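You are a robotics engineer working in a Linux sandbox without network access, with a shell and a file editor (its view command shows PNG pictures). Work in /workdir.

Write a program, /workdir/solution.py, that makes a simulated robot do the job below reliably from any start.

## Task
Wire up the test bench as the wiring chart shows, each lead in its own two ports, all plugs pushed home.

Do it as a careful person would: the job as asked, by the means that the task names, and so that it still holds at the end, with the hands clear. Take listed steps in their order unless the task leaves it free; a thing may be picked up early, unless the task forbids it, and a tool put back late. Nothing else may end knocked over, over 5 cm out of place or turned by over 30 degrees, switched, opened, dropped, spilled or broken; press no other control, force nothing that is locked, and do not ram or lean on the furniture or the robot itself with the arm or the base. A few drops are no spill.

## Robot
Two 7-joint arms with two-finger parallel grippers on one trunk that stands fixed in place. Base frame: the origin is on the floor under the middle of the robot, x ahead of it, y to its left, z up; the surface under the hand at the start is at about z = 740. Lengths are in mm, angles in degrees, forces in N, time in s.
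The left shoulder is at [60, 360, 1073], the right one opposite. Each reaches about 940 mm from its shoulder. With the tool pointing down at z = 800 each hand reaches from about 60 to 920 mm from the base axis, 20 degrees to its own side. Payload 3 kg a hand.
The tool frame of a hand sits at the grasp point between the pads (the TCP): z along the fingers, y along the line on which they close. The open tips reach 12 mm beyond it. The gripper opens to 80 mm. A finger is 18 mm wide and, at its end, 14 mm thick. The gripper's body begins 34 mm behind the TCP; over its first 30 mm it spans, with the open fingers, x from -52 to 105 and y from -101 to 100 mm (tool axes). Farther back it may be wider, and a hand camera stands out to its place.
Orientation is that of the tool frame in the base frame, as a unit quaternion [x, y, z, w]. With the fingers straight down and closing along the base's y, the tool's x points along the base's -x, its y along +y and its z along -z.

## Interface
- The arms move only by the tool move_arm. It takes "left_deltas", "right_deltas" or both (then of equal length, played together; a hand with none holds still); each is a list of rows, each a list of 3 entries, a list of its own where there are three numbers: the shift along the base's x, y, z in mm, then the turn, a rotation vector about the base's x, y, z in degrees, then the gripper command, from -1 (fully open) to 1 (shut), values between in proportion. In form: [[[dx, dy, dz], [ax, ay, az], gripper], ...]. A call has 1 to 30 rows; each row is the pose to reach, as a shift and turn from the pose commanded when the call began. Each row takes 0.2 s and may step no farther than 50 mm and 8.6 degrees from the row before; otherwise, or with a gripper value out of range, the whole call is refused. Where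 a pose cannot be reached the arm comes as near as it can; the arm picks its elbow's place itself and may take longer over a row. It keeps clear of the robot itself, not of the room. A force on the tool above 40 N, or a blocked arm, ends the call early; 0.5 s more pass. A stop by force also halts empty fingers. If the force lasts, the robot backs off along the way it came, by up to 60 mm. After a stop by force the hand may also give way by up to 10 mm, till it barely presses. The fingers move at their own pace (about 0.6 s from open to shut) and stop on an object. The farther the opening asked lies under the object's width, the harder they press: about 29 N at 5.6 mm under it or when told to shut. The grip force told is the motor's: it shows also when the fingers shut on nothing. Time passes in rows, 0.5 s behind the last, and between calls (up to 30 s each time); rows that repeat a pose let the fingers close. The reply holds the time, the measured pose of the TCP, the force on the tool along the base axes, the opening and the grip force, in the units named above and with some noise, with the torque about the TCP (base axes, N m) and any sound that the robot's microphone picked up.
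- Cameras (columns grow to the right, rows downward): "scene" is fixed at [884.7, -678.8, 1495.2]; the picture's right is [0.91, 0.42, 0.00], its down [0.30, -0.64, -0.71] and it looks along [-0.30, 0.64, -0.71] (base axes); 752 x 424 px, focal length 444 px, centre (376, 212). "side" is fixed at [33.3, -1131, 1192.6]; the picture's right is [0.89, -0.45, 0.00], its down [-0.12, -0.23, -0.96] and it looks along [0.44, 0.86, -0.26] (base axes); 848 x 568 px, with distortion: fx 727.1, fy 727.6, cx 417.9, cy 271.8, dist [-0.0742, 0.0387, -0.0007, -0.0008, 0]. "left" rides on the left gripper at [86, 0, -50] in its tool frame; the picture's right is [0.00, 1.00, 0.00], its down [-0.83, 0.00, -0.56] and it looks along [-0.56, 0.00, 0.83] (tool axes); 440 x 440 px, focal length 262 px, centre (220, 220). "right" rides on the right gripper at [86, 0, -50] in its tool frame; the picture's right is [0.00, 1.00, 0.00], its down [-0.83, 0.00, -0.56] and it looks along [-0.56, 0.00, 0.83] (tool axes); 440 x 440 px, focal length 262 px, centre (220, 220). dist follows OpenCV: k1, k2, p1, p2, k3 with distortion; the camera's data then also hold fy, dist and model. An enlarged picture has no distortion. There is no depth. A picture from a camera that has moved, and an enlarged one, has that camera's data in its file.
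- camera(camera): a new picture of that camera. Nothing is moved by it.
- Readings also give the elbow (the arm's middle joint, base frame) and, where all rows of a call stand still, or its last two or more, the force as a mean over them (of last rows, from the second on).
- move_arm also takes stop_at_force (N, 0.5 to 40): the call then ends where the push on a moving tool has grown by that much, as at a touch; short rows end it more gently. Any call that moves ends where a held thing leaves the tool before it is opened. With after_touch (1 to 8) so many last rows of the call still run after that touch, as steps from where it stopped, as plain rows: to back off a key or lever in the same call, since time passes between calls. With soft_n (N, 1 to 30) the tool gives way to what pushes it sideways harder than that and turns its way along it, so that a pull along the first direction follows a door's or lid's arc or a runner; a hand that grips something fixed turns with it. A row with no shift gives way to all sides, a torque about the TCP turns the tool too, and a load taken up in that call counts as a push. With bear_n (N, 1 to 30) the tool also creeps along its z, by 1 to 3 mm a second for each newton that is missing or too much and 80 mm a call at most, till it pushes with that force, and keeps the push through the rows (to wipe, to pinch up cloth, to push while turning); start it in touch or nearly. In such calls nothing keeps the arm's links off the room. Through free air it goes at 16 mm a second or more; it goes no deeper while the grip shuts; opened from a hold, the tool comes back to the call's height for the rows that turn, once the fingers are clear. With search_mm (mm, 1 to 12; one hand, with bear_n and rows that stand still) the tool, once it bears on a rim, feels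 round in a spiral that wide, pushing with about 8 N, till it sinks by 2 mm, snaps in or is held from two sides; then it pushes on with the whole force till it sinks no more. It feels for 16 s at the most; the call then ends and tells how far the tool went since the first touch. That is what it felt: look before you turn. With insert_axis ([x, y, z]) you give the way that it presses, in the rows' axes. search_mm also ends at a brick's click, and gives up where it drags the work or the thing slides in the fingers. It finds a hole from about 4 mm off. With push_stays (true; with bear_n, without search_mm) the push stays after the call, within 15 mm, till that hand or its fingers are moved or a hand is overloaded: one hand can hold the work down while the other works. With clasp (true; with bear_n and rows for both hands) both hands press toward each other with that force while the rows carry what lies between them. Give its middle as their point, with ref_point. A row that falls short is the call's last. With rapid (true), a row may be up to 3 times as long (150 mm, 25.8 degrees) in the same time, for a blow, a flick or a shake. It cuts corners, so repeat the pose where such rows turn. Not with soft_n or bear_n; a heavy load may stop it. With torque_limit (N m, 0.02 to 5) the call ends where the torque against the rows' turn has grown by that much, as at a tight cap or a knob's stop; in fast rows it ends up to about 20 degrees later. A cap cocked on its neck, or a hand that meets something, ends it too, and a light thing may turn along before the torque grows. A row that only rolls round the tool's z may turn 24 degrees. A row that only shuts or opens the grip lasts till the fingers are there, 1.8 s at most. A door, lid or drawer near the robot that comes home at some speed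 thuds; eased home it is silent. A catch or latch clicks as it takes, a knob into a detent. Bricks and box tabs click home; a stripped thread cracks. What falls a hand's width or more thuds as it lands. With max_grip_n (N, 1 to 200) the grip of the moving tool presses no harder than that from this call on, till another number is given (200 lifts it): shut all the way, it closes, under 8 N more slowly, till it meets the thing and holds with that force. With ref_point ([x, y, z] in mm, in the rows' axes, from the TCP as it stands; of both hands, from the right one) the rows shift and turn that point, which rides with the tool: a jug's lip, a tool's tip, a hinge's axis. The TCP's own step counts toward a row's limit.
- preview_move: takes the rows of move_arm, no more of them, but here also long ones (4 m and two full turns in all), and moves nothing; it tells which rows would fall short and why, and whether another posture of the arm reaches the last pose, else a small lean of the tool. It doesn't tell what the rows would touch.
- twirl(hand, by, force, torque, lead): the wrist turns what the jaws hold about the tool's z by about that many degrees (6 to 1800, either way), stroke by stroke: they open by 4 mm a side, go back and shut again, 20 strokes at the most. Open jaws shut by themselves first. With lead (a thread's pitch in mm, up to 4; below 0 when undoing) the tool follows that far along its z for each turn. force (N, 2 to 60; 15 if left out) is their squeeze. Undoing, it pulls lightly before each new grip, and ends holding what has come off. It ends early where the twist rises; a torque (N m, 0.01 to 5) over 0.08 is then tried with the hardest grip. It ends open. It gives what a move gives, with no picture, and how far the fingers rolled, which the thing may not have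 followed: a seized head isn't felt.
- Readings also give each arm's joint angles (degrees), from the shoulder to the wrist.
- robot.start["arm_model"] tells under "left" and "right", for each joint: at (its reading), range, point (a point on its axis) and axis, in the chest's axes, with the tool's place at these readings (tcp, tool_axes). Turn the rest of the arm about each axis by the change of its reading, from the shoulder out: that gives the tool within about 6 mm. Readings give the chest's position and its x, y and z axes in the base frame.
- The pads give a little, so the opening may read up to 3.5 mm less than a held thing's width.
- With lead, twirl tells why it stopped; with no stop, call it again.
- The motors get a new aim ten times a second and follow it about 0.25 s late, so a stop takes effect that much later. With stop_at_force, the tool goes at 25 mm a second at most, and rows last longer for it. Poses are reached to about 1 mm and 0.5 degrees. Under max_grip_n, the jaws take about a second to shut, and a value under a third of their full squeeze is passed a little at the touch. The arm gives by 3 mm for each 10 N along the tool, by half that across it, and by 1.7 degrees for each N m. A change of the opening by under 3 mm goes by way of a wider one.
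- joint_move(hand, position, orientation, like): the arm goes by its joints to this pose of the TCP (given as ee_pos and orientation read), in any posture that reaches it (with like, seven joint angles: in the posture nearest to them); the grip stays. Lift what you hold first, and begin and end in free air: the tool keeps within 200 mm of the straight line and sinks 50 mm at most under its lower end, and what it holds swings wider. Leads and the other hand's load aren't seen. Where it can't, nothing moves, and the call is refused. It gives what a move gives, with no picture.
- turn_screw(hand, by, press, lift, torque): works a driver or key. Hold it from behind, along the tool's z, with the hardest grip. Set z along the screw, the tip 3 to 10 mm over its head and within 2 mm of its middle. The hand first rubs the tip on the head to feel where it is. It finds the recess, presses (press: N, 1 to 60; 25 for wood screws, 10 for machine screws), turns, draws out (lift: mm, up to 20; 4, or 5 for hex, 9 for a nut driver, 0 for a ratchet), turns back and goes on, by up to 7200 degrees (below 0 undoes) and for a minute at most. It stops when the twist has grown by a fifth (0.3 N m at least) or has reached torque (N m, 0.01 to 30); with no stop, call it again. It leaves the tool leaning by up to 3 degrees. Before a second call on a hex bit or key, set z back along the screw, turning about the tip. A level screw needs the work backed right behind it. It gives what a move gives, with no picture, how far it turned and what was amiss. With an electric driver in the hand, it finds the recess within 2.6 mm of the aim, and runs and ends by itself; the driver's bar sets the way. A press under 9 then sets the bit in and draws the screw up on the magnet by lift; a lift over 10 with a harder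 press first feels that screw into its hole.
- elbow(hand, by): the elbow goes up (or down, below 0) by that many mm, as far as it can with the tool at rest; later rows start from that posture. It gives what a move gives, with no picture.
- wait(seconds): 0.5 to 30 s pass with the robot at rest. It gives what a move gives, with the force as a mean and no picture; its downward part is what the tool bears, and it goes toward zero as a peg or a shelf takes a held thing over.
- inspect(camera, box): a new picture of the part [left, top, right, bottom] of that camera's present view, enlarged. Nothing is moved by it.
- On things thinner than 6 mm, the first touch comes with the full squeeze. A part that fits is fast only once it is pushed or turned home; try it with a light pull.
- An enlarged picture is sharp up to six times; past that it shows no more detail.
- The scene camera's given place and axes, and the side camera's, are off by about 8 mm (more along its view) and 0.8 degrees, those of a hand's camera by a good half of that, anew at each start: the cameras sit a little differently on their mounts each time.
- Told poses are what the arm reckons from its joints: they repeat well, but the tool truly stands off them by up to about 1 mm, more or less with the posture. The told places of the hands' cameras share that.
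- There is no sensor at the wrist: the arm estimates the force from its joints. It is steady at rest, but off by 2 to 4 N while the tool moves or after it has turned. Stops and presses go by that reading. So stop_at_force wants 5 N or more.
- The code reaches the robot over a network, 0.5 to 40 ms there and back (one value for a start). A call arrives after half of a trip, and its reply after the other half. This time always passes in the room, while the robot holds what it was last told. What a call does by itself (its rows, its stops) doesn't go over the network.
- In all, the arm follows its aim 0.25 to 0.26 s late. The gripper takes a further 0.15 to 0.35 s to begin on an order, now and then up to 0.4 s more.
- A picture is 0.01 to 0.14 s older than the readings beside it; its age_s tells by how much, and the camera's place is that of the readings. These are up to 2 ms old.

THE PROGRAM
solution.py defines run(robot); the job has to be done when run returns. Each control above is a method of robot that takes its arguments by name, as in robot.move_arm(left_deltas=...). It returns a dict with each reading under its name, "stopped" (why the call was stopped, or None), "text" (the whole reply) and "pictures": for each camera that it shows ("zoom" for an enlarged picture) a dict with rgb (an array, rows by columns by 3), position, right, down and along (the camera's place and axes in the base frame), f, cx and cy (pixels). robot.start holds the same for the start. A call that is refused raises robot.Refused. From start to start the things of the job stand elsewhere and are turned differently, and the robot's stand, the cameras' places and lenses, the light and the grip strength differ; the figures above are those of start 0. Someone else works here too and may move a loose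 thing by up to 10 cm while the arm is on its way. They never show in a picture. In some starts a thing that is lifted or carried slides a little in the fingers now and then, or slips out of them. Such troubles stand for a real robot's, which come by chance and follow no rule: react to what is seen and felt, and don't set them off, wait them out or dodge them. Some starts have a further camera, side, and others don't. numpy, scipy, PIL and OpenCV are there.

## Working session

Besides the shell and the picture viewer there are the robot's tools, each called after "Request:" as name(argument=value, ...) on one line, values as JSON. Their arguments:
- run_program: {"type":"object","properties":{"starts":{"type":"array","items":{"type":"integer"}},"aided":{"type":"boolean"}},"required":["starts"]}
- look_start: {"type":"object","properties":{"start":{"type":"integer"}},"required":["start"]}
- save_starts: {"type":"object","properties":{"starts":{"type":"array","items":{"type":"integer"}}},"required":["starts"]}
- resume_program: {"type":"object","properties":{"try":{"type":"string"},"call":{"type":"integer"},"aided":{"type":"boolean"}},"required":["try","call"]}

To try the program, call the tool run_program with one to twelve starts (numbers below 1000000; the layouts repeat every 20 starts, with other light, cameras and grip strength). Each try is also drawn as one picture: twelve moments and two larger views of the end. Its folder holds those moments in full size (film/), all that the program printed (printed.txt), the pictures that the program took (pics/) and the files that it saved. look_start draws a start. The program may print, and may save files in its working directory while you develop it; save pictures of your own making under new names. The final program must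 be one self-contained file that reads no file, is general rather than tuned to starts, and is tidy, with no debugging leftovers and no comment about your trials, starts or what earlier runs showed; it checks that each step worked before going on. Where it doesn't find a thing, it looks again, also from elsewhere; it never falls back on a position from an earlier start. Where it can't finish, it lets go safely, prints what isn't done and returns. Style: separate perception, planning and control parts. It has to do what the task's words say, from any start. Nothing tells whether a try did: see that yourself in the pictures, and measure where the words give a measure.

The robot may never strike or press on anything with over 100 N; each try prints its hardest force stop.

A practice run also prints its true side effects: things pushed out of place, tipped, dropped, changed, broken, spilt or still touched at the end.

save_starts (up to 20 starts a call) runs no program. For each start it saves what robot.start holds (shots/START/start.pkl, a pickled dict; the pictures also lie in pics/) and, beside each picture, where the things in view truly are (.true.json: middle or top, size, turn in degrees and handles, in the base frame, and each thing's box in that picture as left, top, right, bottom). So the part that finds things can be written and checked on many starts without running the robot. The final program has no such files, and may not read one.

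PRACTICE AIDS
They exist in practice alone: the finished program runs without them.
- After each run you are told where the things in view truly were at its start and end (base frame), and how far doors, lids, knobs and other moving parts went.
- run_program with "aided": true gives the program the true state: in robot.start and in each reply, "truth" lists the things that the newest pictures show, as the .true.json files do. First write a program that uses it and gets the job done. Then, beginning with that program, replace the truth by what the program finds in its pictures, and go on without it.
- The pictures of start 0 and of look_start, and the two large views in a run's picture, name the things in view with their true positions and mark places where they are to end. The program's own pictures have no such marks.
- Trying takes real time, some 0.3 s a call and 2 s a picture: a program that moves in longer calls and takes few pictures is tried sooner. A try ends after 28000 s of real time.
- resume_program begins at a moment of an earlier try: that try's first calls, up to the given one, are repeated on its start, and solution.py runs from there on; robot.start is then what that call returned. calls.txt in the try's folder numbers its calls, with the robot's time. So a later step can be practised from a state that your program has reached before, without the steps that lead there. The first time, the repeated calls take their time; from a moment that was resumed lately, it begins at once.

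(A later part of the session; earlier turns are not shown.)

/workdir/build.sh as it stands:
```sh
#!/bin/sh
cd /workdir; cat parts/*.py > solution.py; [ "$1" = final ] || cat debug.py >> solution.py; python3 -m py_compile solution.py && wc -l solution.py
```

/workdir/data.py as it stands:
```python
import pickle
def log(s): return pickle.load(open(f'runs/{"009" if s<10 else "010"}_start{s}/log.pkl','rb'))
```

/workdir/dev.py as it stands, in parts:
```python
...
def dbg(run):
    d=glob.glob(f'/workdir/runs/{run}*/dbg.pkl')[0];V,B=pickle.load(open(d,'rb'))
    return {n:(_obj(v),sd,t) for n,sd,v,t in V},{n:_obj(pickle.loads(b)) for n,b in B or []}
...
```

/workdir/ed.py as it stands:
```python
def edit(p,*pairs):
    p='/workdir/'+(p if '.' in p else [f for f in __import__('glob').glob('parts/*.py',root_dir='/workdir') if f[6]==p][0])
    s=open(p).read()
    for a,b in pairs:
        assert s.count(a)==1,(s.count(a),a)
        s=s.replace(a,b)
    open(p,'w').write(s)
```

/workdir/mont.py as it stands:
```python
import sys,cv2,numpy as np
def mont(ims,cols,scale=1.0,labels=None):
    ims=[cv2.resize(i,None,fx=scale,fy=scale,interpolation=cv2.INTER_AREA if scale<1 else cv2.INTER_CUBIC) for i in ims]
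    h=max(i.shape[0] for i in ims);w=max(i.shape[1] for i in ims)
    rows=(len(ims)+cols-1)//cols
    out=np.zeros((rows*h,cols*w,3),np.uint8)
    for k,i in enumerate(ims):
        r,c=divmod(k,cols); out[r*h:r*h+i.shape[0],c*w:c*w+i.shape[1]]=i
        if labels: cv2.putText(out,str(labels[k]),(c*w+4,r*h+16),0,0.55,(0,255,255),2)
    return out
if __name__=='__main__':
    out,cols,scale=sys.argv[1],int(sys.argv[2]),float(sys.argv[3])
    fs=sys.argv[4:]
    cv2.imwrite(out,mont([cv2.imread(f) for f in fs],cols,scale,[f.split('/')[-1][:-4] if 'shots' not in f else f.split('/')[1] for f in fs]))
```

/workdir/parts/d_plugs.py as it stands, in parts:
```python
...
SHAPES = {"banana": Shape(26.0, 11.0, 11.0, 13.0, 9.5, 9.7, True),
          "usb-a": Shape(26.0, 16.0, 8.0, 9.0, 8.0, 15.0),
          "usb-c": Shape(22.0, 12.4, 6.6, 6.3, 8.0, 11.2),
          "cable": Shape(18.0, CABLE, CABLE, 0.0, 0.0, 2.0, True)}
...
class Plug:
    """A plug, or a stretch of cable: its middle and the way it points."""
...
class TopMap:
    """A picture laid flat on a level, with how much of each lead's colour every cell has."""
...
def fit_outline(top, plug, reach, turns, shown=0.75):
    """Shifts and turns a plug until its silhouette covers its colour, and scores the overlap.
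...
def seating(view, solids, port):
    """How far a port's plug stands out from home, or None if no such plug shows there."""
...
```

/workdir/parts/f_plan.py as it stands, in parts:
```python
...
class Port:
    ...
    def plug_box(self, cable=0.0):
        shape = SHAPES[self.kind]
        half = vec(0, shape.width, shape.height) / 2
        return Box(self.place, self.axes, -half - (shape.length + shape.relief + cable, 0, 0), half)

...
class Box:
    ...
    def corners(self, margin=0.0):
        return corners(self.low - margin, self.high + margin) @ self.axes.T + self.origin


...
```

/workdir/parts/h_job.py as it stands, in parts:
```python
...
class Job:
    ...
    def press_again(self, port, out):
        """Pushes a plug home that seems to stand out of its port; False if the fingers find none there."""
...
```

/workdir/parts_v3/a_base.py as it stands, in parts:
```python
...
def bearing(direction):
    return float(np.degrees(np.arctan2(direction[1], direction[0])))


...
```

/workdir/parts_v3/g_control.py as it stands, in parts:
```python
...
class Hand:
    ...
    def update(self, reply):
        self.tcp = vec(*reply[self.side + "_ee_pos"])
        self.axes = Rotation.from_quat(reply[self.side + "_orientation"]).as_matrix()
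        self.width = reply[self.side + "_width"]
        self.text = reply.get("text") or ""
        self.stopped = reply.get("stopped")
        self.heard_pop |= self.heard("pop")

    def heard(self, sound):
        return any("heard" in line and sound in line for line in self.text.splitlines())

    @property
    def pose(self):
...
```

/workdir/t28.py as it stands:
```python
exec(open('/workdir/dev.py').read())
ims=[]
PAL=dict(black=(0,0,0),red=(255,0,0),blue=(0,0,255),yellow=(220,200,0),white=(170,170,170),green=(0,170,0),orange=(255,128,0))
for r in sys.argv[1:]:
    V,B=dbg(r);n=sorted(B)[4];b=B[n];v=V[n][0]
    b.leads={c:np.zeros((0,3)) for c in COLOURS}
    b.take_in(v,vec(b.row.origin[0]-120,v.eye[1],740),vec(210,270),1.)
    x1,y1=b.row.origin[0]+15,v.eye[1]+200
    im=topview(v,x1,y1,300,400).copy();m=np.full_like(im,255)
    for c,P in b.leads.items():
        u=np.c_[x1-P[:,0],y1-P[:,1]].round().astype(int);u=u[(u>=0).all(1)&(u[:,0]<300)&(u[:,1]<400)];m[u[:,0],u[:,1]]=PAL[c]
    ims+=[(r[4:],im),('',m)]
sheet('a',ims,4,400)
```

View /workdir/v/a.png

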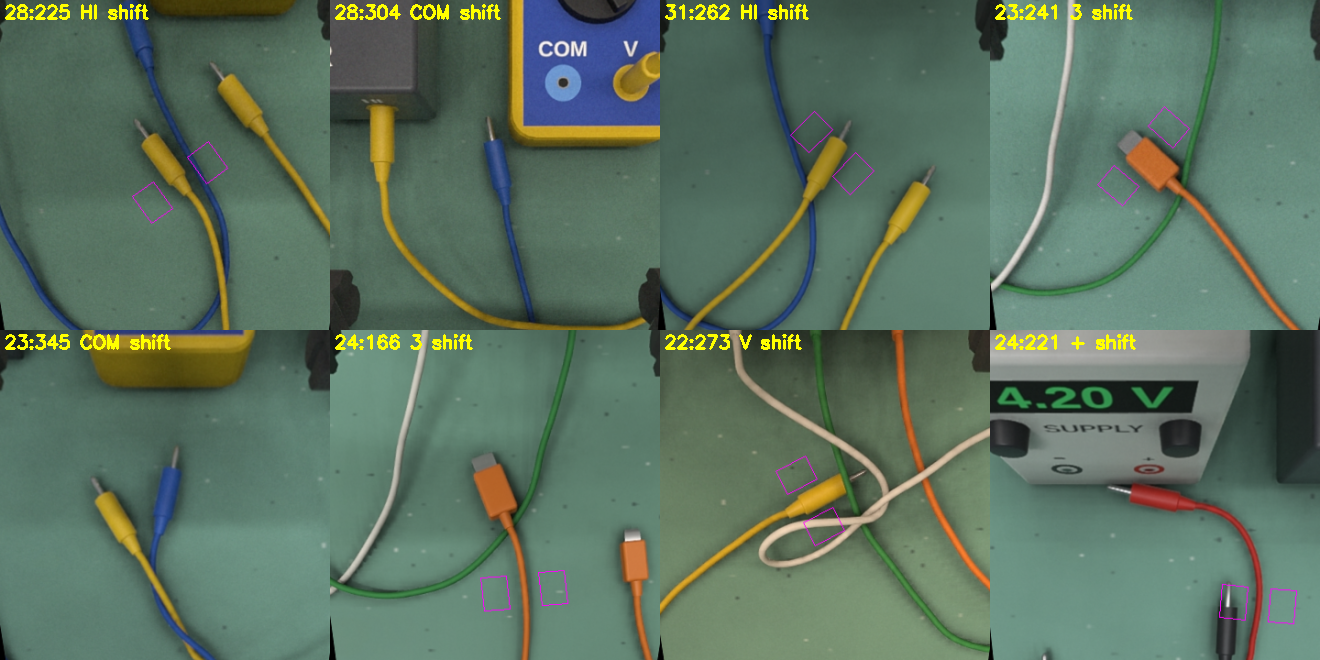

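```bash
cd /workdir && python3 - <<'EOF'
import sys; sys.path.insert(0,'/workdir')
from ed import edit
edit('d',
('''            shadow = 0.4 if colour == "black" else 0.15
            share = np.clip((amount[..., k] - shadow) / (0.9 - shadow), 0, 1)
''','''            share = np.clip((amount[..., k] - 0.15) / 0.75, 0, 1)
            if colour == "black":
                ridge = ndimage.white_tophat(amount[..., k], int(7 / step))
                share = np.clip(np.maximum(2 * amount[..., k] - 0.8, np.minimum(3 * ridge - 0.45, 0.6)), 0, 1)
'''),
('''    top = TopMap(view, home[:2] - 70, home[:2] + 70, 0.5, home[2], solids)
    plug = fit_outline(top, Plug(port.colour, port.kind, home, bearing(port.axes[:, 0])), 8, (-3, 0, 3), 0.35)
    out, aside, _ = (home - plug.centre) @ port.axes
    return out if plug.score > 0.4 and abs(aside) < 4 else None
''','''    top = TopMap(view, home[:2] - 80, home[:2] + 80, 0.5, home[2], solids)
    fits = [fit_outline(top, Plug(port.colour, port.kind, home - out * port.axes[:, 0], bearing(port.axes[:, 0])),
                        8, (-3, 0, 3), 0.35) for out in (0, 13, 26)]
    plug = max(fits, key=lambda fit: fit.area)
    out, aside, _ = (home - plug.centre) @ port.axes
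    return out if plug.score > 0.4 and abs(aside) < 5 else None
'''))
edit('g',
('''        picture = next(iter(reply["pictures"].values()))
''','''        self.update(reply)
        picture = next(iter(reply["pictures"].values()))
'''))
edit('h',
('''                port.filled = (out is not None and out < SHAPES[port.kind].metal
                               and port.attempts < self.MAX_ATTEMPTS and self.press_again(port, out))
''','''                port.filled = out is not None and port.attempts < self.MAX_ATTEMPTS and self.press_again(port, out)
'''),
("port.plug_box().corners(35) for port in ports","port.plug_box(20).corners(35) for port in ports"),
)
EOF
python3 t28.py 014_start22 014_start23 014_start25 014_start26 014_start28 014_start31 014_start35 014_start24; grep -n "def log" -A14 data.py; python3 - <<'EOF'
import pickle,glob
exec(open('/workdir/dev.py').read())
L=log(0);print(L[0].keys(), list(L[0]['st'].keys()))
EOF
grep -n "camera\|inspect" runs/014_start22/calls.txt | head -3
```

```text
2:def log(s): return pickle.load(open(f'runs/{"009" if s<10 else "010"}_start{s}/log.pkl','rb'))
dict_keys(['side', 'pic', 'st', 'truth']) ['stopped', 'text', 'time_s', 'left_ee_pos', 'left_orientation', 'left_wrist_force', 'left_ft_torque', 'left_width', 'left_finger_force', 'left_joint angles', 'left_elbow', 'right_ee_pos', 'right_orientation', 'right_wrist_force', 'right_ft_torque', 'right_width', 'right_finger_force', 'right_joint angles', 'right_elbow', "left joints allow a turn about the tool's z of", 'chest position', 'chest axes']
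3:3 5.2 s camera
5:5 6.5 s inspect
7:7 7.6 s inspect
```

View /workdir/v/a.png

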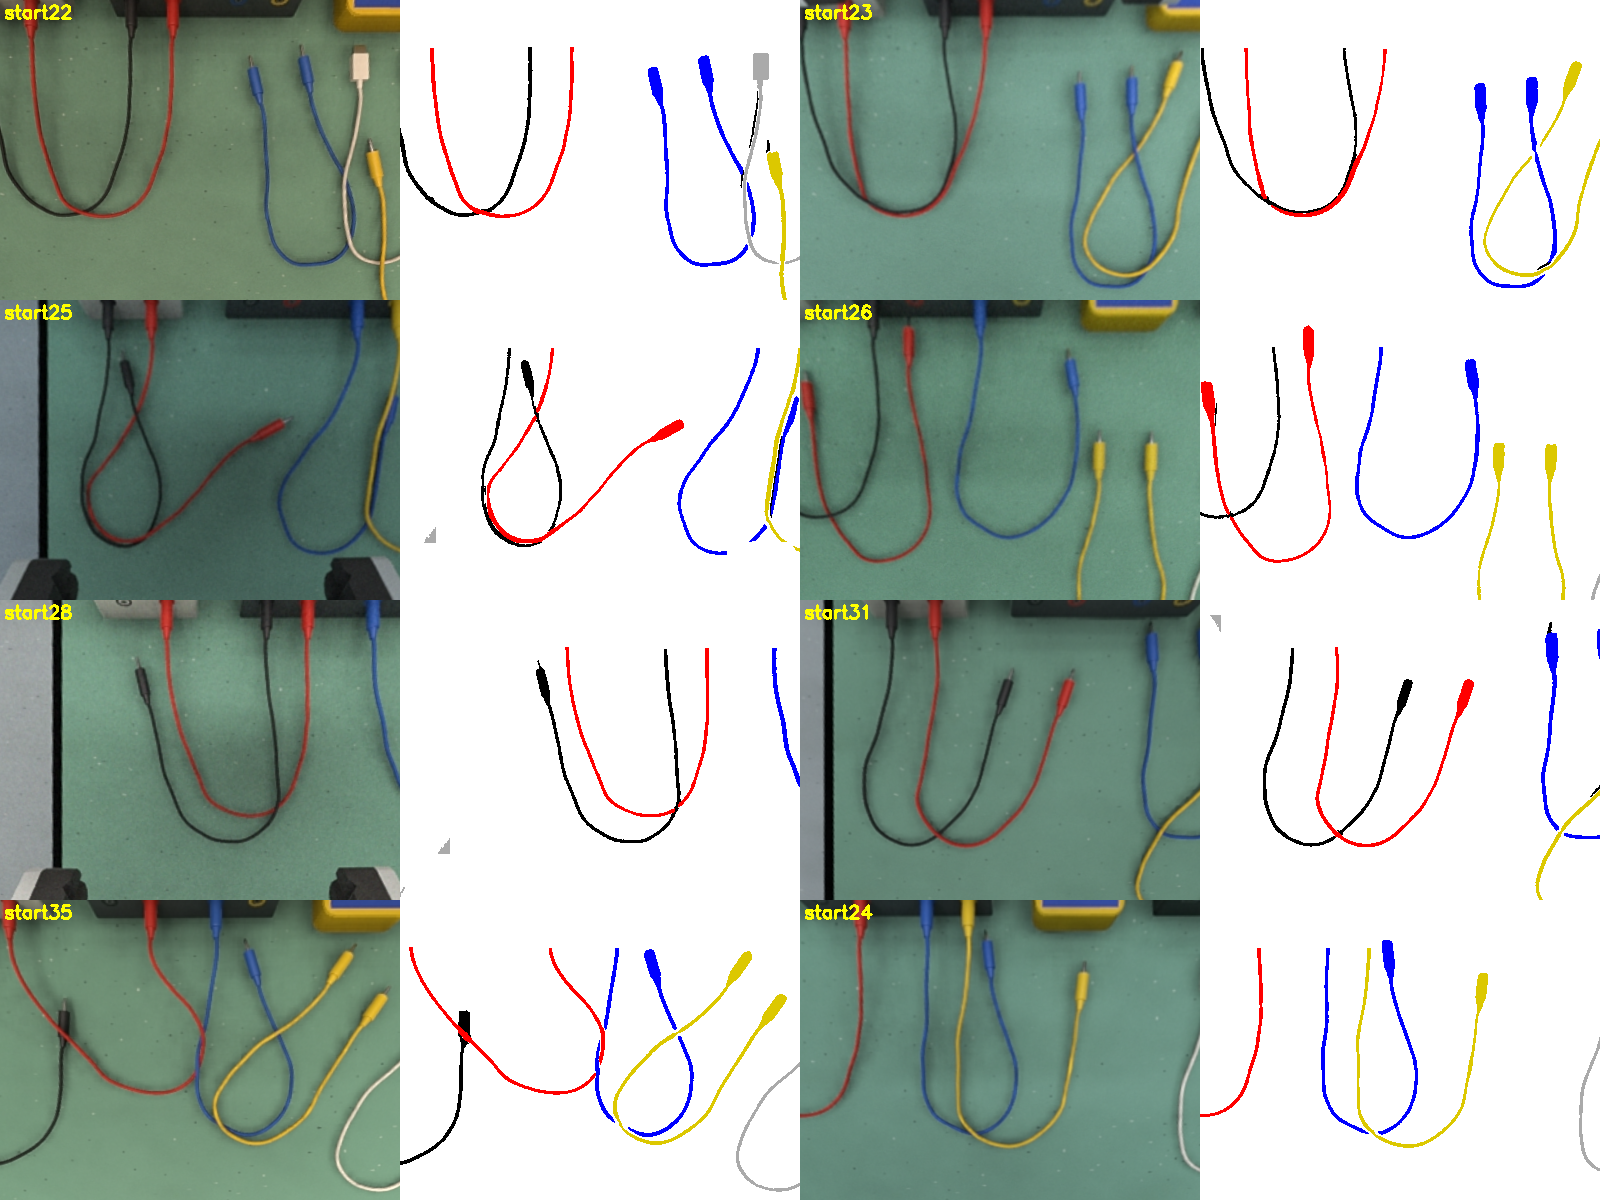

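```bash
cd /workdir && python3 - <<'EOF'
import sys; sys.path.insert(0,'/workdir')
from ed import edit
edit('d',
('''            share = np.clip((amount[..., k] - 0.15) / 0.75, 0, 1)
            if colour == "black":
                ridge = ndimage.white_tophat(amount[..., k], int(7 / step))
                share = np.clip(np.maximum(2 * amount[..., k] - 0.8, np.minimum(3 * ridge - 0.45, 0.6)), 0, 1)
            self.share[colour] = (share * (best == k) * self.valid).astype(np.float32)
''','''            shadow = 0.4 if colour == "black" else 0.15
            share = np.clip((amount[..., k] - shadow) / (0.9 - shadow), 0, 1)
            if colour == "black" and step >= 1:
                share = np.maximum(share, 0.5 * (ndimage.white_tophat(amount[..., k], 7) > 0.32))
            self.share[colour] = (share * (best == k) * self.valid).astype(np.float32)
'''))
edit('g',
('''        self.update(reply)
        picture = next''','''        self.listen(reply)
        picture = next'''),
('''        self.text = reply.get("text") or ""
        self.stopped = reply.get("stopped")
        self.heard_pop |= self.heard("pop")
''','''        self.stopped = reply.get("stopped")
        self.listen(reply)

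    def listen(self, reply):
        self.text = reply.get("text") or ""
        self.heard_pop |= self.heard("pop")
'''))
EOF
cat > t32.py <<'EOF'
# seating replay
exec(open('/workdir/dev.py').read())
import re
for r in sys.argv[1:]:
    V,B=dbg(r);b=B[max(B)];out=[]
    for m in re.finditer(r"\[(\d+) t\d+\] measure (.*)",open(f'runs/{r}/log.txt').read()):
        for name,o in eval(m[2]):
            p=next(p for p in b.ports if p.name==name);n=seating(V[int(m[1])][0],[x.corners(1.) for x in b.fixed],p)
            if (o is None)!=(n is None) or (o is not None and abs(o-n)>.6): out.append(f'{m[1]} {name} {o}->{n and round(n,1)}')
    print(r,out)
EOF
python3 t32.py 014_start22 014_start23 014_start24 014_start25 014_start26 014_start28 014_start29 014_start30 014_start31 014_start35; ./build.sh; python3 t17.py 3 9
```

```text
014_start22 []
014_start23 []
014_start24 ['216 tester HI -0.5->0.5', '286 tester HI 8.0->11.5']
014_start25 []
014_start26 []
014_start28 ['335 phone A 8.0->21.5', '394 phone B None->34.0']
014_start29 []
014_start30 []
014_start31 []
014_start35 []
1761 solution.pyTraceback (most recent call last):
  File "/workdir/t17.py", line 9, in <module>
    mv=pair_up(bench,bench.open_ports());pl,po=first_move(bench,mv,*mode);t2=time.time()
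                                               ^^^^^^^^^^
NameError: name 'first_move' is not defined
```

Request:
run_program(starts=[43,45,48,49,21,27,33,34,36,37,38,39], aided=true)

```text
start 43: the program ran to its end; ended at 635 s after 351 calls; force stops 0; side effects: none; picture: runs/015_start43/film.png
truly, at the start (base frame, mm): black lead middle [502.0, 455.0, 743.0]; black plug middle [614.0, 502.0, 745.0], turned -79.0 degrees; black plug middle [623.0, 451.0, 745.0], turned -79.0 degrees; red lead middle [568.0, 302.0, 743.0]; red plug middle [684.0, 336.0, 745.0], turned -86.0 degrees; red plug middle [688.0, 284.0, 745.0], turned -86.0 degrees; blue lead middle [523.0, 175.0, 743.0]; blue plug middle [638.0, 207.0, 745.0], turned -87.0 degrees; blue plug middle [644.0, 156.0, 746.0], turned -90.0 degrees; yellow lead middle [534.0, 144.0, 743.0]; yellow plug middle [659.0, 114.0, 745.0], turned -110.0 degrees; yellow plug middle [622.0, 71.0, 745.0], turned -117.0 degrees; white lead middle [520.0, -15.0, 742.0]; white plug middle [637.0, 1.0, 744.0], turned -95.0 degrees; white plug middle [633.0, -51.0, 743.0], turned -95.0 degrees; green lead middle [459.0, -186.0, 743.0]
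truly, at the end (base frame, mm): black lead middle [591.0, 411.0, 754.0]; black plug middle [707.0, 470.0, 770.0], turned -90.0 degrees; black plug middle [707.0, 338.0, 770.0], turned -91.0 degrees; red lead middle [591.0, 368.0, 755.0]; red plug middle [707.0, 430.0, 770.0], turned -90.0 degrees; red plug middle [707.0, 300.0, 770.0], turned -90.0 degrees; blue lead middle [672.0, 121.0, 765.0]; blue plug middle [707.0, 240.0, 770.0], turned -90.0 degrees; blue plug middle [729.0, 116.0, 783.0], turned 95.0 degrees; yellow lead middle [663.0, 87.0, 771.0]; yellow plug middle [707.0, 202.0, 770.0], turned -90.0 degrees; yellow plug middle [729.0, 84.0, 783.0], turned 82.0 degrees; white lead middle [595.0, -85.0, 754.0]; white plug middle [706.0, -2.0, 770.0], turned -90.0 degrees; white plug middle [707.0, -170.0, 769.0], turned -90.0 degrees; green lead middle [598.0, -144.0, 753.0]
RESULT filled 14 attempts 19 real1046

start 45: the program ran to its end; ended at 677 s after 380 calls; force stops 0; side effects: none; picture: runs/015_start45/film.png
truly, at the start (base frame, mm): black lead middle [469.0, 226.0, 744.0]; black plug middle [566.0, 294.0, 745.0], turned -70.0 degrees; black plug middle [592.0, 247.0, 746.0], turned -69.0 degrees; red lead middle [502.0, 211.0, 744.0]; red plug middle [629.0, 191.0, 745.0], turned -108.0 degrees; red plug middle [600.0, 155.0, 745.0], turned -107.0 degrees; blue lead middle [522.0, 107.0, 743.0]; blue plug middle [643.0, 95.0, 745.0], turned -109.0 degrees; blue plug middle [626.0, 46.0, 745.0], turned -111.0 degrees; yellow lead middle [500.0, -95.0, 744.0]; yellow plug middle [604.0, -29.0, 745.0], turned -69.0 degrees; yellow plug middle [619.0, -81.0, 745.0], turned -68.0 degrees; white lead middle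 [556.0, -145.0, 742.0]; white plug middle [671.0, -118.0, 744.0], turned -89.0 degrees; white plug middle [672.0, -170.0, 743.0], turned -89.0 degrees; green lead middle [525.0, -334.0, 742.0]
truly, at the end (base frame, mm): black lead middle [592.0, 263.0, 754.0]; black plug middle [707.0, 320.0, 770.0], turned -90.0 degrees; black plug middle [708.0, 188.0, 770.0], turned -90.0 degrees; red lead middle [591.0, 213.0, 754.0]; red plug middle [708.0, 280.0, 770.0], turned -90.0 degrees; red plug middle [707.0, 150.0, 770.0], turned -90.0 degrees; blue lead middle [668.0, -29.0, 766.0]; blue plug middle [707.0, 90.0, 770.0], turned -90.0 degrees; blue plug middle [730.0, -34.0, 784.0], turned 101.0 degrees; yellow lead middle [664.0, -63.0, 772.0]; yellow plug middle [708.0, 52.0, 770.0], turned -90.0 degrees; yellow plug middle [729.0, -66.0, 783.0], turned 96.0 degrees; white lead middle [595.0, -239.0, 756.0]; white plug middle [705.0, -152.0, 770.0], turned -90.0 degrees; white plug middle [707.0, -319.0, 769.0], turned -90.0 degrees; green lead middle [598.0, -288.0, 753.0]
RESULT filled 14 attempts 21 real1082

start 48: the program ran to its end; ended at 780 s after 443 calls; force stops 0; side effects: none; picture: runs/015_start48/film.png
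truly, at the start (base frame, mm): black lead middle [470.0, 449.0, 744.0]; black plug middle [602.0, 456.0, 745.0], turned -94.0 degrees; black plug middle [572.0, 403.0, 745.0], turned -99.0 degrees; red lead middle [478.0, 363.0, 743.0]; red plug middle [599.0, 365.0, 745.0], turned -101.0 degrees; red plug middle [589.0, 315.0, 745.0], turned -103.0 degrees; blue lead middle [524.0, 137.0, 743.0]; blue plug middle [629.0, 197.0, 745.0], turned -73.0 degrees; blue plug middle [645.0, 148.0, 745.0], turned -73.0 degrees; yellow lead middle [488.0, 56.0, 743.0]; yellow plug middle [575.0, 133.0, 745.0], turned -53.0 degrees; yellow plug middle [606.0, 92.0, 745.0], turned -53.0 degrees; white lead middle [388.0, -50.0, 742.0]; white plug middle [499.0, -11.0, 744.0], turned -84.0 degrees; white plug middle [506.0, -63.0, 743.0], turned -84.0 degrees; green lead middle [541.0, -225.0, 743.0]
truly, at the end (base frame, mm): black lead middle [541.0, 407.0, 755.0]; black plug middle [658.0, 470.0, 770.0], turned -90.0 degrees; black plug middle [657.0, 338.0, 770.0], turned -90.0 degrees; red lead middle [543.0, 359.0, 751.0]; red plug middle [658.0, 430.0, 770.0], turned -90.0 degrees; red plug middle [657.0, 300.0, 770.0], turned -90.0 degrees; blue lead middle [641.0, 140.0, 781.0]; blue plug middle [658.0, 240.0, 770.0], turned -90.0 degrees; blue plug middle [680.0, 116.0, 783.0], turned 119.0 degrees; yellow lead middle [621.0, 101.0, 770.0]; yellow plug middle [679.0, 84.0, 783.0], turned 95.0 degrees; yellow plug middle [658.0, 202.0, 770.0], turned -90.0 degrees; white lead middle [545.0, -83.0, 753.0]; white plug middle [656.0, -2.0, 770.0], turned -90.0 degrees; white plug middle [657.0, -170.0, 769.0], turned -90.0 degrees; green lead middle [548.0, -142.0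, 756.0]
RESULT filled 14 attempts 26 real1244

start 49: the program ran to its end; ended at 531 s after 293 calls; force stops 0; side effects: none; picture: runs/015_start49/film.png
truly, at the start (base frame, mm): black lead middle [421.0, 306.0, 743.0]; black plug middle [541.0, 294.0, 745.0], turned -108.0 degrees; black plug middle [525.0, 244.0, 745.0], turned -108.0 degrees; red lead middle [436.0, 176.0, 743.0]; red plug middle [557.0, 176.0, 745.0], turned -103.0 degrees; red plug middle [546.0, 125.0, 745.0], turned -103.0 degrees; blue lead middle [414.0, -10.0, 743.0]; blue plug middle [525.0, 39.0, 745.0], turned -78.0 degrees; blue plug middle [535.0, -12.0, 745.0], turned -78.0 degrees; yellow lead middle [385.0, -95.0, 743.0]; yellow plug middle [517.0, -72.0, 745.0], turned -87.0 degrees; yellow plug middle [488.0, -111.0, 745.0], turned -82.0 degrees; white lead middle [473.0, -187.0, 742.0]; white plug middle [593.0, -189.0, 744.0], turned -101.0 degrees; white plug middle [579.0, -238.0, 743.0], turned -104.0 degrees; green lead middle [393.0, -283.0, 742.0]
truly, at the end (base frame, mm): black lead middle [492.0, 257.0, 754.0]; black plug middle [608.0, 320.0, 770.0], turned -90.0 degrees; black plug middle [607.0, 188.0, 770.0], turned -90.0 degrees; red lead middle [491.0, 219.0, 755.0]; red plug middle [607.0, 280.0, 770.0], turned -90.0 degrees; red plug middle [608.0, 150.0, 770.0], turned -90.0 degrees; blue lead middle [567.0, -28.0, 766.0]; blue plug middle [607.0, 90.0, 770.0], turned -90.0 degrees; blue plug middle [629.0, -34.0, 783.0], turned 88.0 degrees; yellow lead middle [563.0, -63.0, 772.0]; yellow plug middle [607.0, 52.0, 770.0], turned -90.0 degrees; yellow plug middle [629.0, -66.0, 783.0], turned 102.0 degrees; white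 lead middle [494.0, -232.0, 753.0]; white plug middle [605.0, -152.0, 769.0], turned -90.0 degrees; white plug middle [605.0, -319.0, 769.0], turned -90.0 degrees; green lead middle [498.0, -288.0, 755.0]
RESULT filled 14 attempts 15 real883

start 21: the program ran to its end; ended at 644 s after 372 calls; force stops 0; side effects: none; picture: runs/015_start21/film.png
truly, at the start (base frame, mm): black lead middle [587.0, 186.0, 743.0]; black plug middle [688.0, 236.0, 745.0], turned -62.0 degrees; black plug middle [712.0, 190.0, 745.0], turned -62.0 degrees; red lead middle [522.0, 107.0, 743.0]; red plug middle [641.0, 129.0, 745.0], turned -92.0 degrees; red plug middle [640.0, 77.0, 745.0], turned -92.0 degrees; blue lead middle [577.0, -42.0, 743.0]; blue plug middle [689.0, 4.0, 745.0], turned -80.0 degrees; blue plug middle [698.0, -47.0, 745.0], turned -80.0 degrees; yellow lead middle [582.0, -174.0, 746.0]; yellow plug middle [682.0, -106.0, 745.0], turned -67.0 degrees; yellow plug middle [702.0, -154.0, 745.0], turned -67.0 degrees; white lead middle [502.0, -253.0, 743.0]; white plug middle [613.0, -214.0, 744.0], turned -86.0 degrees; white plug middle [620.0, -264.0, 744.0], turned -82.0 degrees; green lead middle [618.0, -243.0, 742.0]
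truly, at the end (base frame, mm): black lead middle [646.0, 228.0, 755.0]; black plug middle [757.0, 270.0, 770.0], turned -90.0 degrees; black plug middle [757.0, 138.0, 770.0], turned -90.0 degrees; red lead middle [641.0, 164.0, 755.0]; red plug middle [757.0, 230.0, 770.0], turned -90.0 degrees; red plug middle [757.0, 100.0, 770.0], turned -90.0 degrees; blue lead middle [688.0, -50.0, 766.0]; blue plug middle [757.0, 40.0, 770.0], turned -90.0 degrees; blue plug middle [779.0, -84.0, 783.0], turned 85.0 degrees; yellow lead middle [704.0, -111.0, 775.0]; yellow plug middle [757.0, 2.0, 770.0], turned -90.0 degrees; yellow plug middle [779.0, -116.0, 783.0], turned 66.0 degrees; white lead middle [647.0, -303.0, 751.0]; white plug middle [755.0, -202.0, 770.0], turned -90.0 degrees; white plug middle [754.0, -369.0, 768.0], turned -91.0 degrees; green lead middle [648.0, -334.0, 755.0]
RESULT filled 14 attempts 21 real1053

start 27: the program ran to its end; ended at 650 s after 368 calls; force stops 0; side effects: none; picture: runs/015_start27/film.png
truly, at the start (base frame, mm): black lead middle [590.0, 327.0, 743.0]; black plug middle [689.0, 367.0, 745.0], turned -59.0 degrees; black plug middle [715.0, 323.0, 745.0], turned -59.0 degrees; red lead middle [540.0, 253.0, 743.0]; red plug middle [661.0, 269.0, 745.0], turned -95.0 degrees; red plug middle [656.0, 217.0, 745.0], turned -95.0 degrees; blue lead middle [548.0, 126.0, 743.0]; blue plug middle [663.0, 165.0, 745.0], turned -84.0 degrees; blue plug middle [669.0, 113.0, 745.0], turned -84.0 degrees; yellow lead middle [498.0, 59.0, 744.0]; yellow plug middle [620.0, 52.0, 745.0], turned -105.0 degrees; yellow plug middle [605.0, 3.0, 745.0], turned -106.0 degrees; white lead middle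 [603.0, -31.0, 742.0]; white plug middle [681.0, 60.0, 744.0], turned -94.0 degrees; white plug middle [680.0, 8.0, 743.0], turned -94.0 degrees; green lead middle [581.0, -197.0, 742.0]
truly, at the end (base frame, mm): black lead middle [599.0, 384.0, 754.0]; black plug middle [708.0, 420.0, 770.0], turned -90.0 degrees; black plug middle [708.0, 288.0, 770.0], turned -90.0 degrees; red lead middle [591.0, 319.0, 755.0]; red plug middle [708.0, 380.0, 770.0], turned -90.0 degrees; red plug middle [708.0, 250.0, 770.0], turned -90.0 degrees; blue lead middle [668.0, 72.0, 766.0]; blue plug middle [708.0, 190.0, 770.0], turned -90.0 degrees; blue plug middle [729.0, 66.0, 783.0], turned 84.0 degrees; yellow lead middle [669.0, 35.0, 772.0]; yellow plug middle [729.0, 34.0, 783.0], turned -132.0 degrees; yellow plug middle [707.0, 152.0, 770.0], turned -90.0 degrees; white lead middle [605.0, -164.0, 758.0]; white plug middle [706.0, -52.0, 770.0], turned -90.0 degrees; white plug middle [707.0, -219.0, 769.0], turned -90.0 degrees; green lead middle [598.0, -189.0, 752.0]
RESULT filled 14 attempts 21 real1036

start 33: the program ran to its end; ended at 944 s after 546 calls; force stops 0; side effects: none; picture: runs/015_start33/film.png
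truly, at the start (base frame, mm): black lead middle [354.0, 289.0, 743.0]; black plug middle [470.0, 326.0, 745.0], turned -81.0 degrees; black plug middle [473.0, 283.0, 745.0], turned -82.0 degrees; red lead middle [444.0, 313.0, 743.0]; red plug middle [565.0, 301.0, 745.0], turned -109.0 degrees; red plug middle [548.0, 251.0, 745.0], turned -108.0 degrees; blue lead middle [400.0, 158.0, 744.0]; blue plug middle [509.0, 211.0, 745.0], turned -77.0 degrees; blue plug middle [521.0, 160.0, 745.0], turned -76.0 degrees; yellow lead middle [455.0, 106.0, 743.0]; yellow plug middle [576.0, 110.0, 745.0], turned -100.0 degrees; yellow plug middle [567.0, 59.0, 745.0], turned -100.0 degrees; white lead middle [450.0, -235.0, 742.0]; white plug middle [529.0, -148.0, 744.0], turned -55.0 degrees; white plug middle [559.0, -190.0, 743.0], turned -55.0 degrees; green lead middle [372.0, -330.0, 743.0]
truly, at the end (base frame, mm): black lead middle [491.0, 307.0, 755.0]; black plug middle [608.0, 370.0, 770.0], turned -90.0 degrees; black plug middle [607.0, 238.0, 770.0], turned -91.0 degrees; red lead middle [491.0, 260.0, 754.0]; red plug middle [607.0, 330.0, 770.0], turned -90.0 degrees; red plug middle [607.0, 200.0, 770.0], turned -90.0 degrees; blue lead middle [496.0, 92.0, 761.0]; blue plug middle [607.0, 140.0, 770.0], turned -89.0 degrees; blue plug middle [507.0, 128.0, 748.0], turned -75.0 degrees; yellow lead middle [567.0, -2.0, 772.0]; yellow plug middle [629.0, -16.0, 783.0], turned 90.0 degrees; yellow plug middle [607.0, 102.0, 770.0], turned -90.0 degrees; white lead middle [495.0, -183.0, 754.0]; white plug middle [605.0, -102.0, 770.0], turned -90.0 degrees; white plug middle [607.0, -270.0, 769.0], turned -90.0 degrees; green lead middle [498.0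, -240.0, 753.0]
RESULT timeout

start 34: the program ran to its end; ended at 750 s after 436 calls; force stops 0; side effects: none; picture: runs/015_start34/film.png
truly, at the start (base frame, mm): black lead middle [377.0, 207.0, 744.0]; black plug middle [461.0, 297.0, 745.0], turned -57.0 degrees; black plug middle [488.0, 252.0, 745.0], turned -52.0 degrees; red lead middle [480.0, 194.0, 743.0]; red plug middle [567.0, 278.0, 745.0], turned -59.0 degrees; red plug middle [595.0, 234.0, 745.0], turned -59.0 degrees; blue lead middle [383.0, 42.0, 744.0]; blue plug middle [490.0, 100.0, 745.0], turned -73.0 degrees; blue plug middle [504.0, 51.0, 745.0], turned -74.0 degrees; yellow lead middle [443.0, 16.0, 743.0]; yellow plug middle [563.0, 6.0, 745.0], turned -107.0 degrees; yellow plug middle [548.0, -44.0, 745.0], turned -107.0 degrees; white lead middle [463.0, -107.0, 742.0]; white plug middle [573.0, -150.0, 744.0], turned -124.0 degrees; white plug middle [544.0, -193.0, 743.0], turned -124.0 degrees; green lead middle [382.0, -306.0, 742.0]
truly, at the end (base frame, mm): black lead middle [492.0, 257.0, 754.0]; black plug middle [608.0, 320.0, 770.0], turned -90.0 degrees; black plug middle [608.0, 188.0, 770.0], turned -90.0 degrees; red lead middle [492.0, 208.0, 754.0]; red plug middle [607.0, 280.0, 770.0], turned -90.0 degrees; red plug middle [608.0, 150.0, 770.0], turned -90.0 degrees; blue lead middle [564.0, -27.0, 773.0]; blue plug middle [607.0, 90.0, 770.0], turned -90.0 degrees; blue plug middle [629.0, -34.0, 783.0], turned 87.0 degrees; yellow lead middle [546.0, -49.0, 770.0]; yellow plug middle [608.0, 52.0, 770.0], turned -90.0 degrees; yellow plug middle [629.0, -66.0, 783.0], turned 87.0 degrees; white lead middle [495.0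, -238.0, 755.0]; white plug middle [605.0, -152.0, 770.0], turned -90.0 degrees; white plug middle [607.0, -319.0, 769.0], turned -90.0 degrees; green lead middle [498.0, -285.0, 754.0]
RESULT filled 14 attempts 25 real1153

start 36: the program ran to its end; ended at 684 s after 379 calls; force stops 0; side effects: none; picture: runs/015_start36/film.png
truly, at the start (base frame, mm): black lead middle [500.0, 257.0, 743.0]; black plug middle [623.0, 257.0, 745.0], turned -103.0 degrees; black plug middle [609.0, 207.0, 745.0], turned -102.0 degrees; red lead middle [499.0, 186.0, 743.0]; red plug middle [611.0, 140.0, 745.0], turned -124.0 degrees; red plug middle [582.0, 96.0, 745.0], turned -124.0 degrees; blue lead middle [489.0, -3.0, 744.0]; blue plug middle [610.0, 22.0, 745.0], turned -90.0 degrees; blue plug middle [605.0, -31.0, 745.0], turned -88.0 degrees; yellow lead middle [543.0, -81.0, 743.0]; yellow plug middle [664.0, -85.0, 745.0], turned -104.0 degrees; yellow plug middle [652.0, -135.0, 745.0], turned -104.0 degrees; white lead middle [446.0, -273.0, 743.0]; white plug middle [549.0, -216.0, 744.0], turned -79.0 degrees; white plug middle [565.0, -268.0, 743.0], turned -72.0 degrees; green lead middle [441.0, -288.0, 743.0]
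truly, at the end (base frame, mm): black lead middle [592.0, 203.0, 754.0]; black plug middle [708.0, 270.0, 770.0], turned -90.0 degrees; black plug middle [708.0, 138.0, 770.0], turned -90.0 degrees; red lead middle [592.0, 156.0, 754.0]; red plug middle [707.0, 230.0, 770.0], turned -90.0 degrees; red plug middle [707.0, 100.0, 770.0], turned -90.0 degrees; blue lead middle [656.0, -73.0, 772.0]; blue plug middle [707.0, 40.0, 770.0], turned -90.0 degrees; blue plug middle [729.0, -84.0, 783.0], turned 92.0 degrees; yellow lead middle [663.0, -114.0, 772.0]; yellow plug middle [707.0, 2.0, 770.0], turned -90.0 degrees; yellow plug middle [729.0, -116.0, 783.0], turned 85.0 degrees; white lead middle [595.0, -283.0, 753.0]; white plug middle [705.0, -202.0, 770.0], turned -90.0 degrees; white plug middle [707.0, -369.0, 769.0], turned -90.0 degrees; green lead middle [598.0, -337.0, 754.0]
RESULT filled 14 attempts 21 real1127

start 37: the program ran to its end; ended at 871 s after 501 calls; force stops 2, the hardest at 40 N; side effects: tb yellow lead a is still touched; tb red lead is still touched; picture: runs/015_start37/film.png
truly, at the start (base frame, mm): black lead middle [459.0, 294.0, 743.0]; black plug middle [555.0, 361.0, 745.0], turned -70.0 degrees; black plug middle [582.0, 314.0, 745.0], turned -69.0 degrees; red lead middle [447.0, 254.0, 744.0]; red plug middle [569.0, 260.0, 745.0], turned -95.0 degrees; red plug middle [561.0, 210.0, 745.0], turned -98.0 degrees; blue lead middle [459.0, 60.0, 744.0]; blue plug middle [547.0, 144.0, 745.0], turned -59.0 degrees; blue plug middle [573.0, 100.0, 745.0], turned -58.0 degrees; yellow lead middle [527.0, 59.0, 747.0]; yellow plug middle [642.0, 99.0, 745.0], turned -84.0 degrees; yellow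 plug middle [647.0, 47.0, 745.0], turned -84.0 degrees; white lead middle [491.0, 5.0, 742.0]; white plug middle [610.0, 1.0, 744.0], turned -105.0 degrees; white plug middle [596.0, -49.0, 743.0], turned -103.0 degrees; green lead middle [480.0, -250.0, 743.0]
truly, at the end (base frame, mm): black lead middle [602.0, 255.0, 779.0]; black plug middle [657.0, 370.0, 770.0], turned -90.0 degrees; black plug middle [657.0, 238.0, 770.0], turned -90.0 degrees; red lead middle [634.0, 194.0, 774.0]; red plug middle [657.0, 330.0, 770.0], turned -90.0 degrees; red plug middle [657.0, 200.0, 770.0], turned -89.0 degrees; blue lead middle [590.0, 160.0, 779.0]; blue plug middle [647.0, 125.0, 745.0], turned 121.0 degrees; blue plug middle [624.0, 75.0, 746.0], turned -1.0 degrees; yellow lead middle [587.0, 57.0, 749.0]; yellow plug middle [654.0, 102.0, 771.0], turned 90.0 degrees; yellow plug middle [471.0, 77.0, 746.0], turned -140.0 degrees; white lead middle [545.0, -188.0, 755.0]; white plug middle [655.0, -102.0, 770.0], turned -90.0 degrees; white plug middle [657.0, -270.0, 769.0], turned -90.0 degrees; green lead middle [548.0, -234.0, 755.0]
RESULT timeout

start 38: the program ran to its end; ended at 616 s after 351 calls; force stops 0; side effects: none; picture: runs/015_start38/film.png
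truly, at the start (base frame, mm): black lead middle [392.0, 249.0, 743.0]; black plug middle [484.0, 328.0, 745.0], turned -62.0 degrees; black plug middle [508.0, 282.0, 745.0], turned -62.0 degrees; red lead middle [449.0, 90.0, 743.0]; red plug middle [541.0, 167.0, 745.0], turned -64.0 degrees; red plug middle [568.0, 123.0, 745.0], turned -61.0 degrees; blue lead middle [425.0, 95.0, 745.0]; blue plug middle [540.0, 68.0, 745.0], turned -107.0 degrees; blue plug middle [522.0, 23.0, 745.0], turned -116.0 degrees; yellow lead middle [449.0, -89.0, 743.0]; yellow plug middle [564.0, -50.0, 745.0], turned -84.0 degrees; yellow plug middle [570.0, -102.0, 745.0], turned -84.0 degrees; white lead middle [338.0, -168.0, 742.0]; white plug middle [454.0, -146.0, 744.0], turned -92.0 degrees; white plug middle [453.0, -198.0, 743.0], turned -92.0 degrees; green lead middle [446.0, -184.0, 746.0]
truly, at the end (base frame, mm): black lead middle [491.0, 256.0, 755.0]; black plug middle [608.0, 320.0, 770.0], turned -90.0 degrees; black plug middle [608.0, 188.0, 770.0], turned -90.0 degrees; red lead middle [491.0, 210.0, 754.0]; red plug middle [607.0, 280.0, 770.0], turned -90.0 degrees; red plug middle [607.0, 150.0, 770.0], turned -90.0 degrees; blue lead middle [562.0, -26.0, 776.0]; blue plug middle [607.0, 90.0, 770.0], turned -90.0 degrees; blue plug middle [629.0, -34.0, 783.0], turned 82.0 degrees; yellow lead middle [545.0, -49.0, 770.0]; yellow plug middle [607.0, 52.0, 770.0], turned -90.0 degrees; yellow plug middle [629.0, -66.0, 783.0], turned 87.0 degrees; white lead middle [495.0, -239.0, 755.0]; white plug middle [605.0, -152.0, 770.0], turned -90.0 degrees; white plug middle [607.0, -319.0, 769.0], turned -90.0 degrees; green lead middle [496.0, -288.0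, 755.0]
RESULT filled 14 attempts 19 real995

start 39: the program ran to its end; ended at 626 s after 364 calls; force stops 0; side effects: none; picture: runs/015_start39/film.png
truly, at the start (base frame, mm): black lead middle [467.0, 340.0, 743.0]; black plug middle [548.0, 431.0, 745.0], turned -54.0 degrees; black plug middle [578.0, 389.0, 745.0], turned -54.0 degrees; red lead middle [416.0, 285.0, 744.0]; red plug middle [536.0, 301.0, 745.0], turned -95.0 degrees; red plug middle [532.0, 249.0, 745.0], turned -95.0 degrees; blue lead middle [475.0, 122.0, 743.0]; blue plug middle [594.0, 146.0, 745.0], turned -91.0 degrees; blue plug middle [593.0, 94.0, 745.0], turned -91.0 degrees; yellow lead middle [358.0, 6.0, 743.0]; yellow plug middle [467.0, 58.0, 745.0], turned -77.0 degrees; yellow plug middle [479.0, 8.0, 745.0], turned -77.0 degrees; white lead middle [479.0, -64.0, 742.0]; white plug middle [596.0, -79.0, 744.0], turned -110.0 degrees; white plug middle [579.0, -128.0, 743.0], turned -110.0 degrees; green lead middle [326.0, -200.0, 741.0]
truly, at the end (base frame, mm): black lead middle [492.0, 350.0, 754.0]; black plug middle [608.0, 420.0, 770.0], turned -90.0 degrees; black plug middle [607.0, 288.0, 770.0], turned -90.0 degrees; red lead middle [491.0, 311.0, 755.0]; red plug middle [608.0, 380.0, 770.0], turned -90.0 degrees; red plug middle [608.0, 250.0, 770.0], turned -90.0 degrees; blue lead middle [548.0, 90.0, 763.0]; blue plug middle [608.0, 190.0, 770.0], turned -90.0 degrees; blue plug middle [629.0, 66.0, 784.0], turned 94.0 degrees; yellow lead middle [553.0, 45.0, 772.0]; yellow plug middle [608.0, 152.0, 770.0], turned -90.0 degrees; yellow plug middle [630.0, 34.0, 783.0], turned 87.0 degrees; white lead middle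 [495.0, -131.0, 754.0]; white plug middle [605.0, -52.0, 770.0], turned -90.0 degrees; white plug middle [607.0, -220.0, 769.0], turned -90.0 degrees; green lead middle [498.0, -192.0, 753.0]
RESULT filled 14 attempts 20 real1009
```

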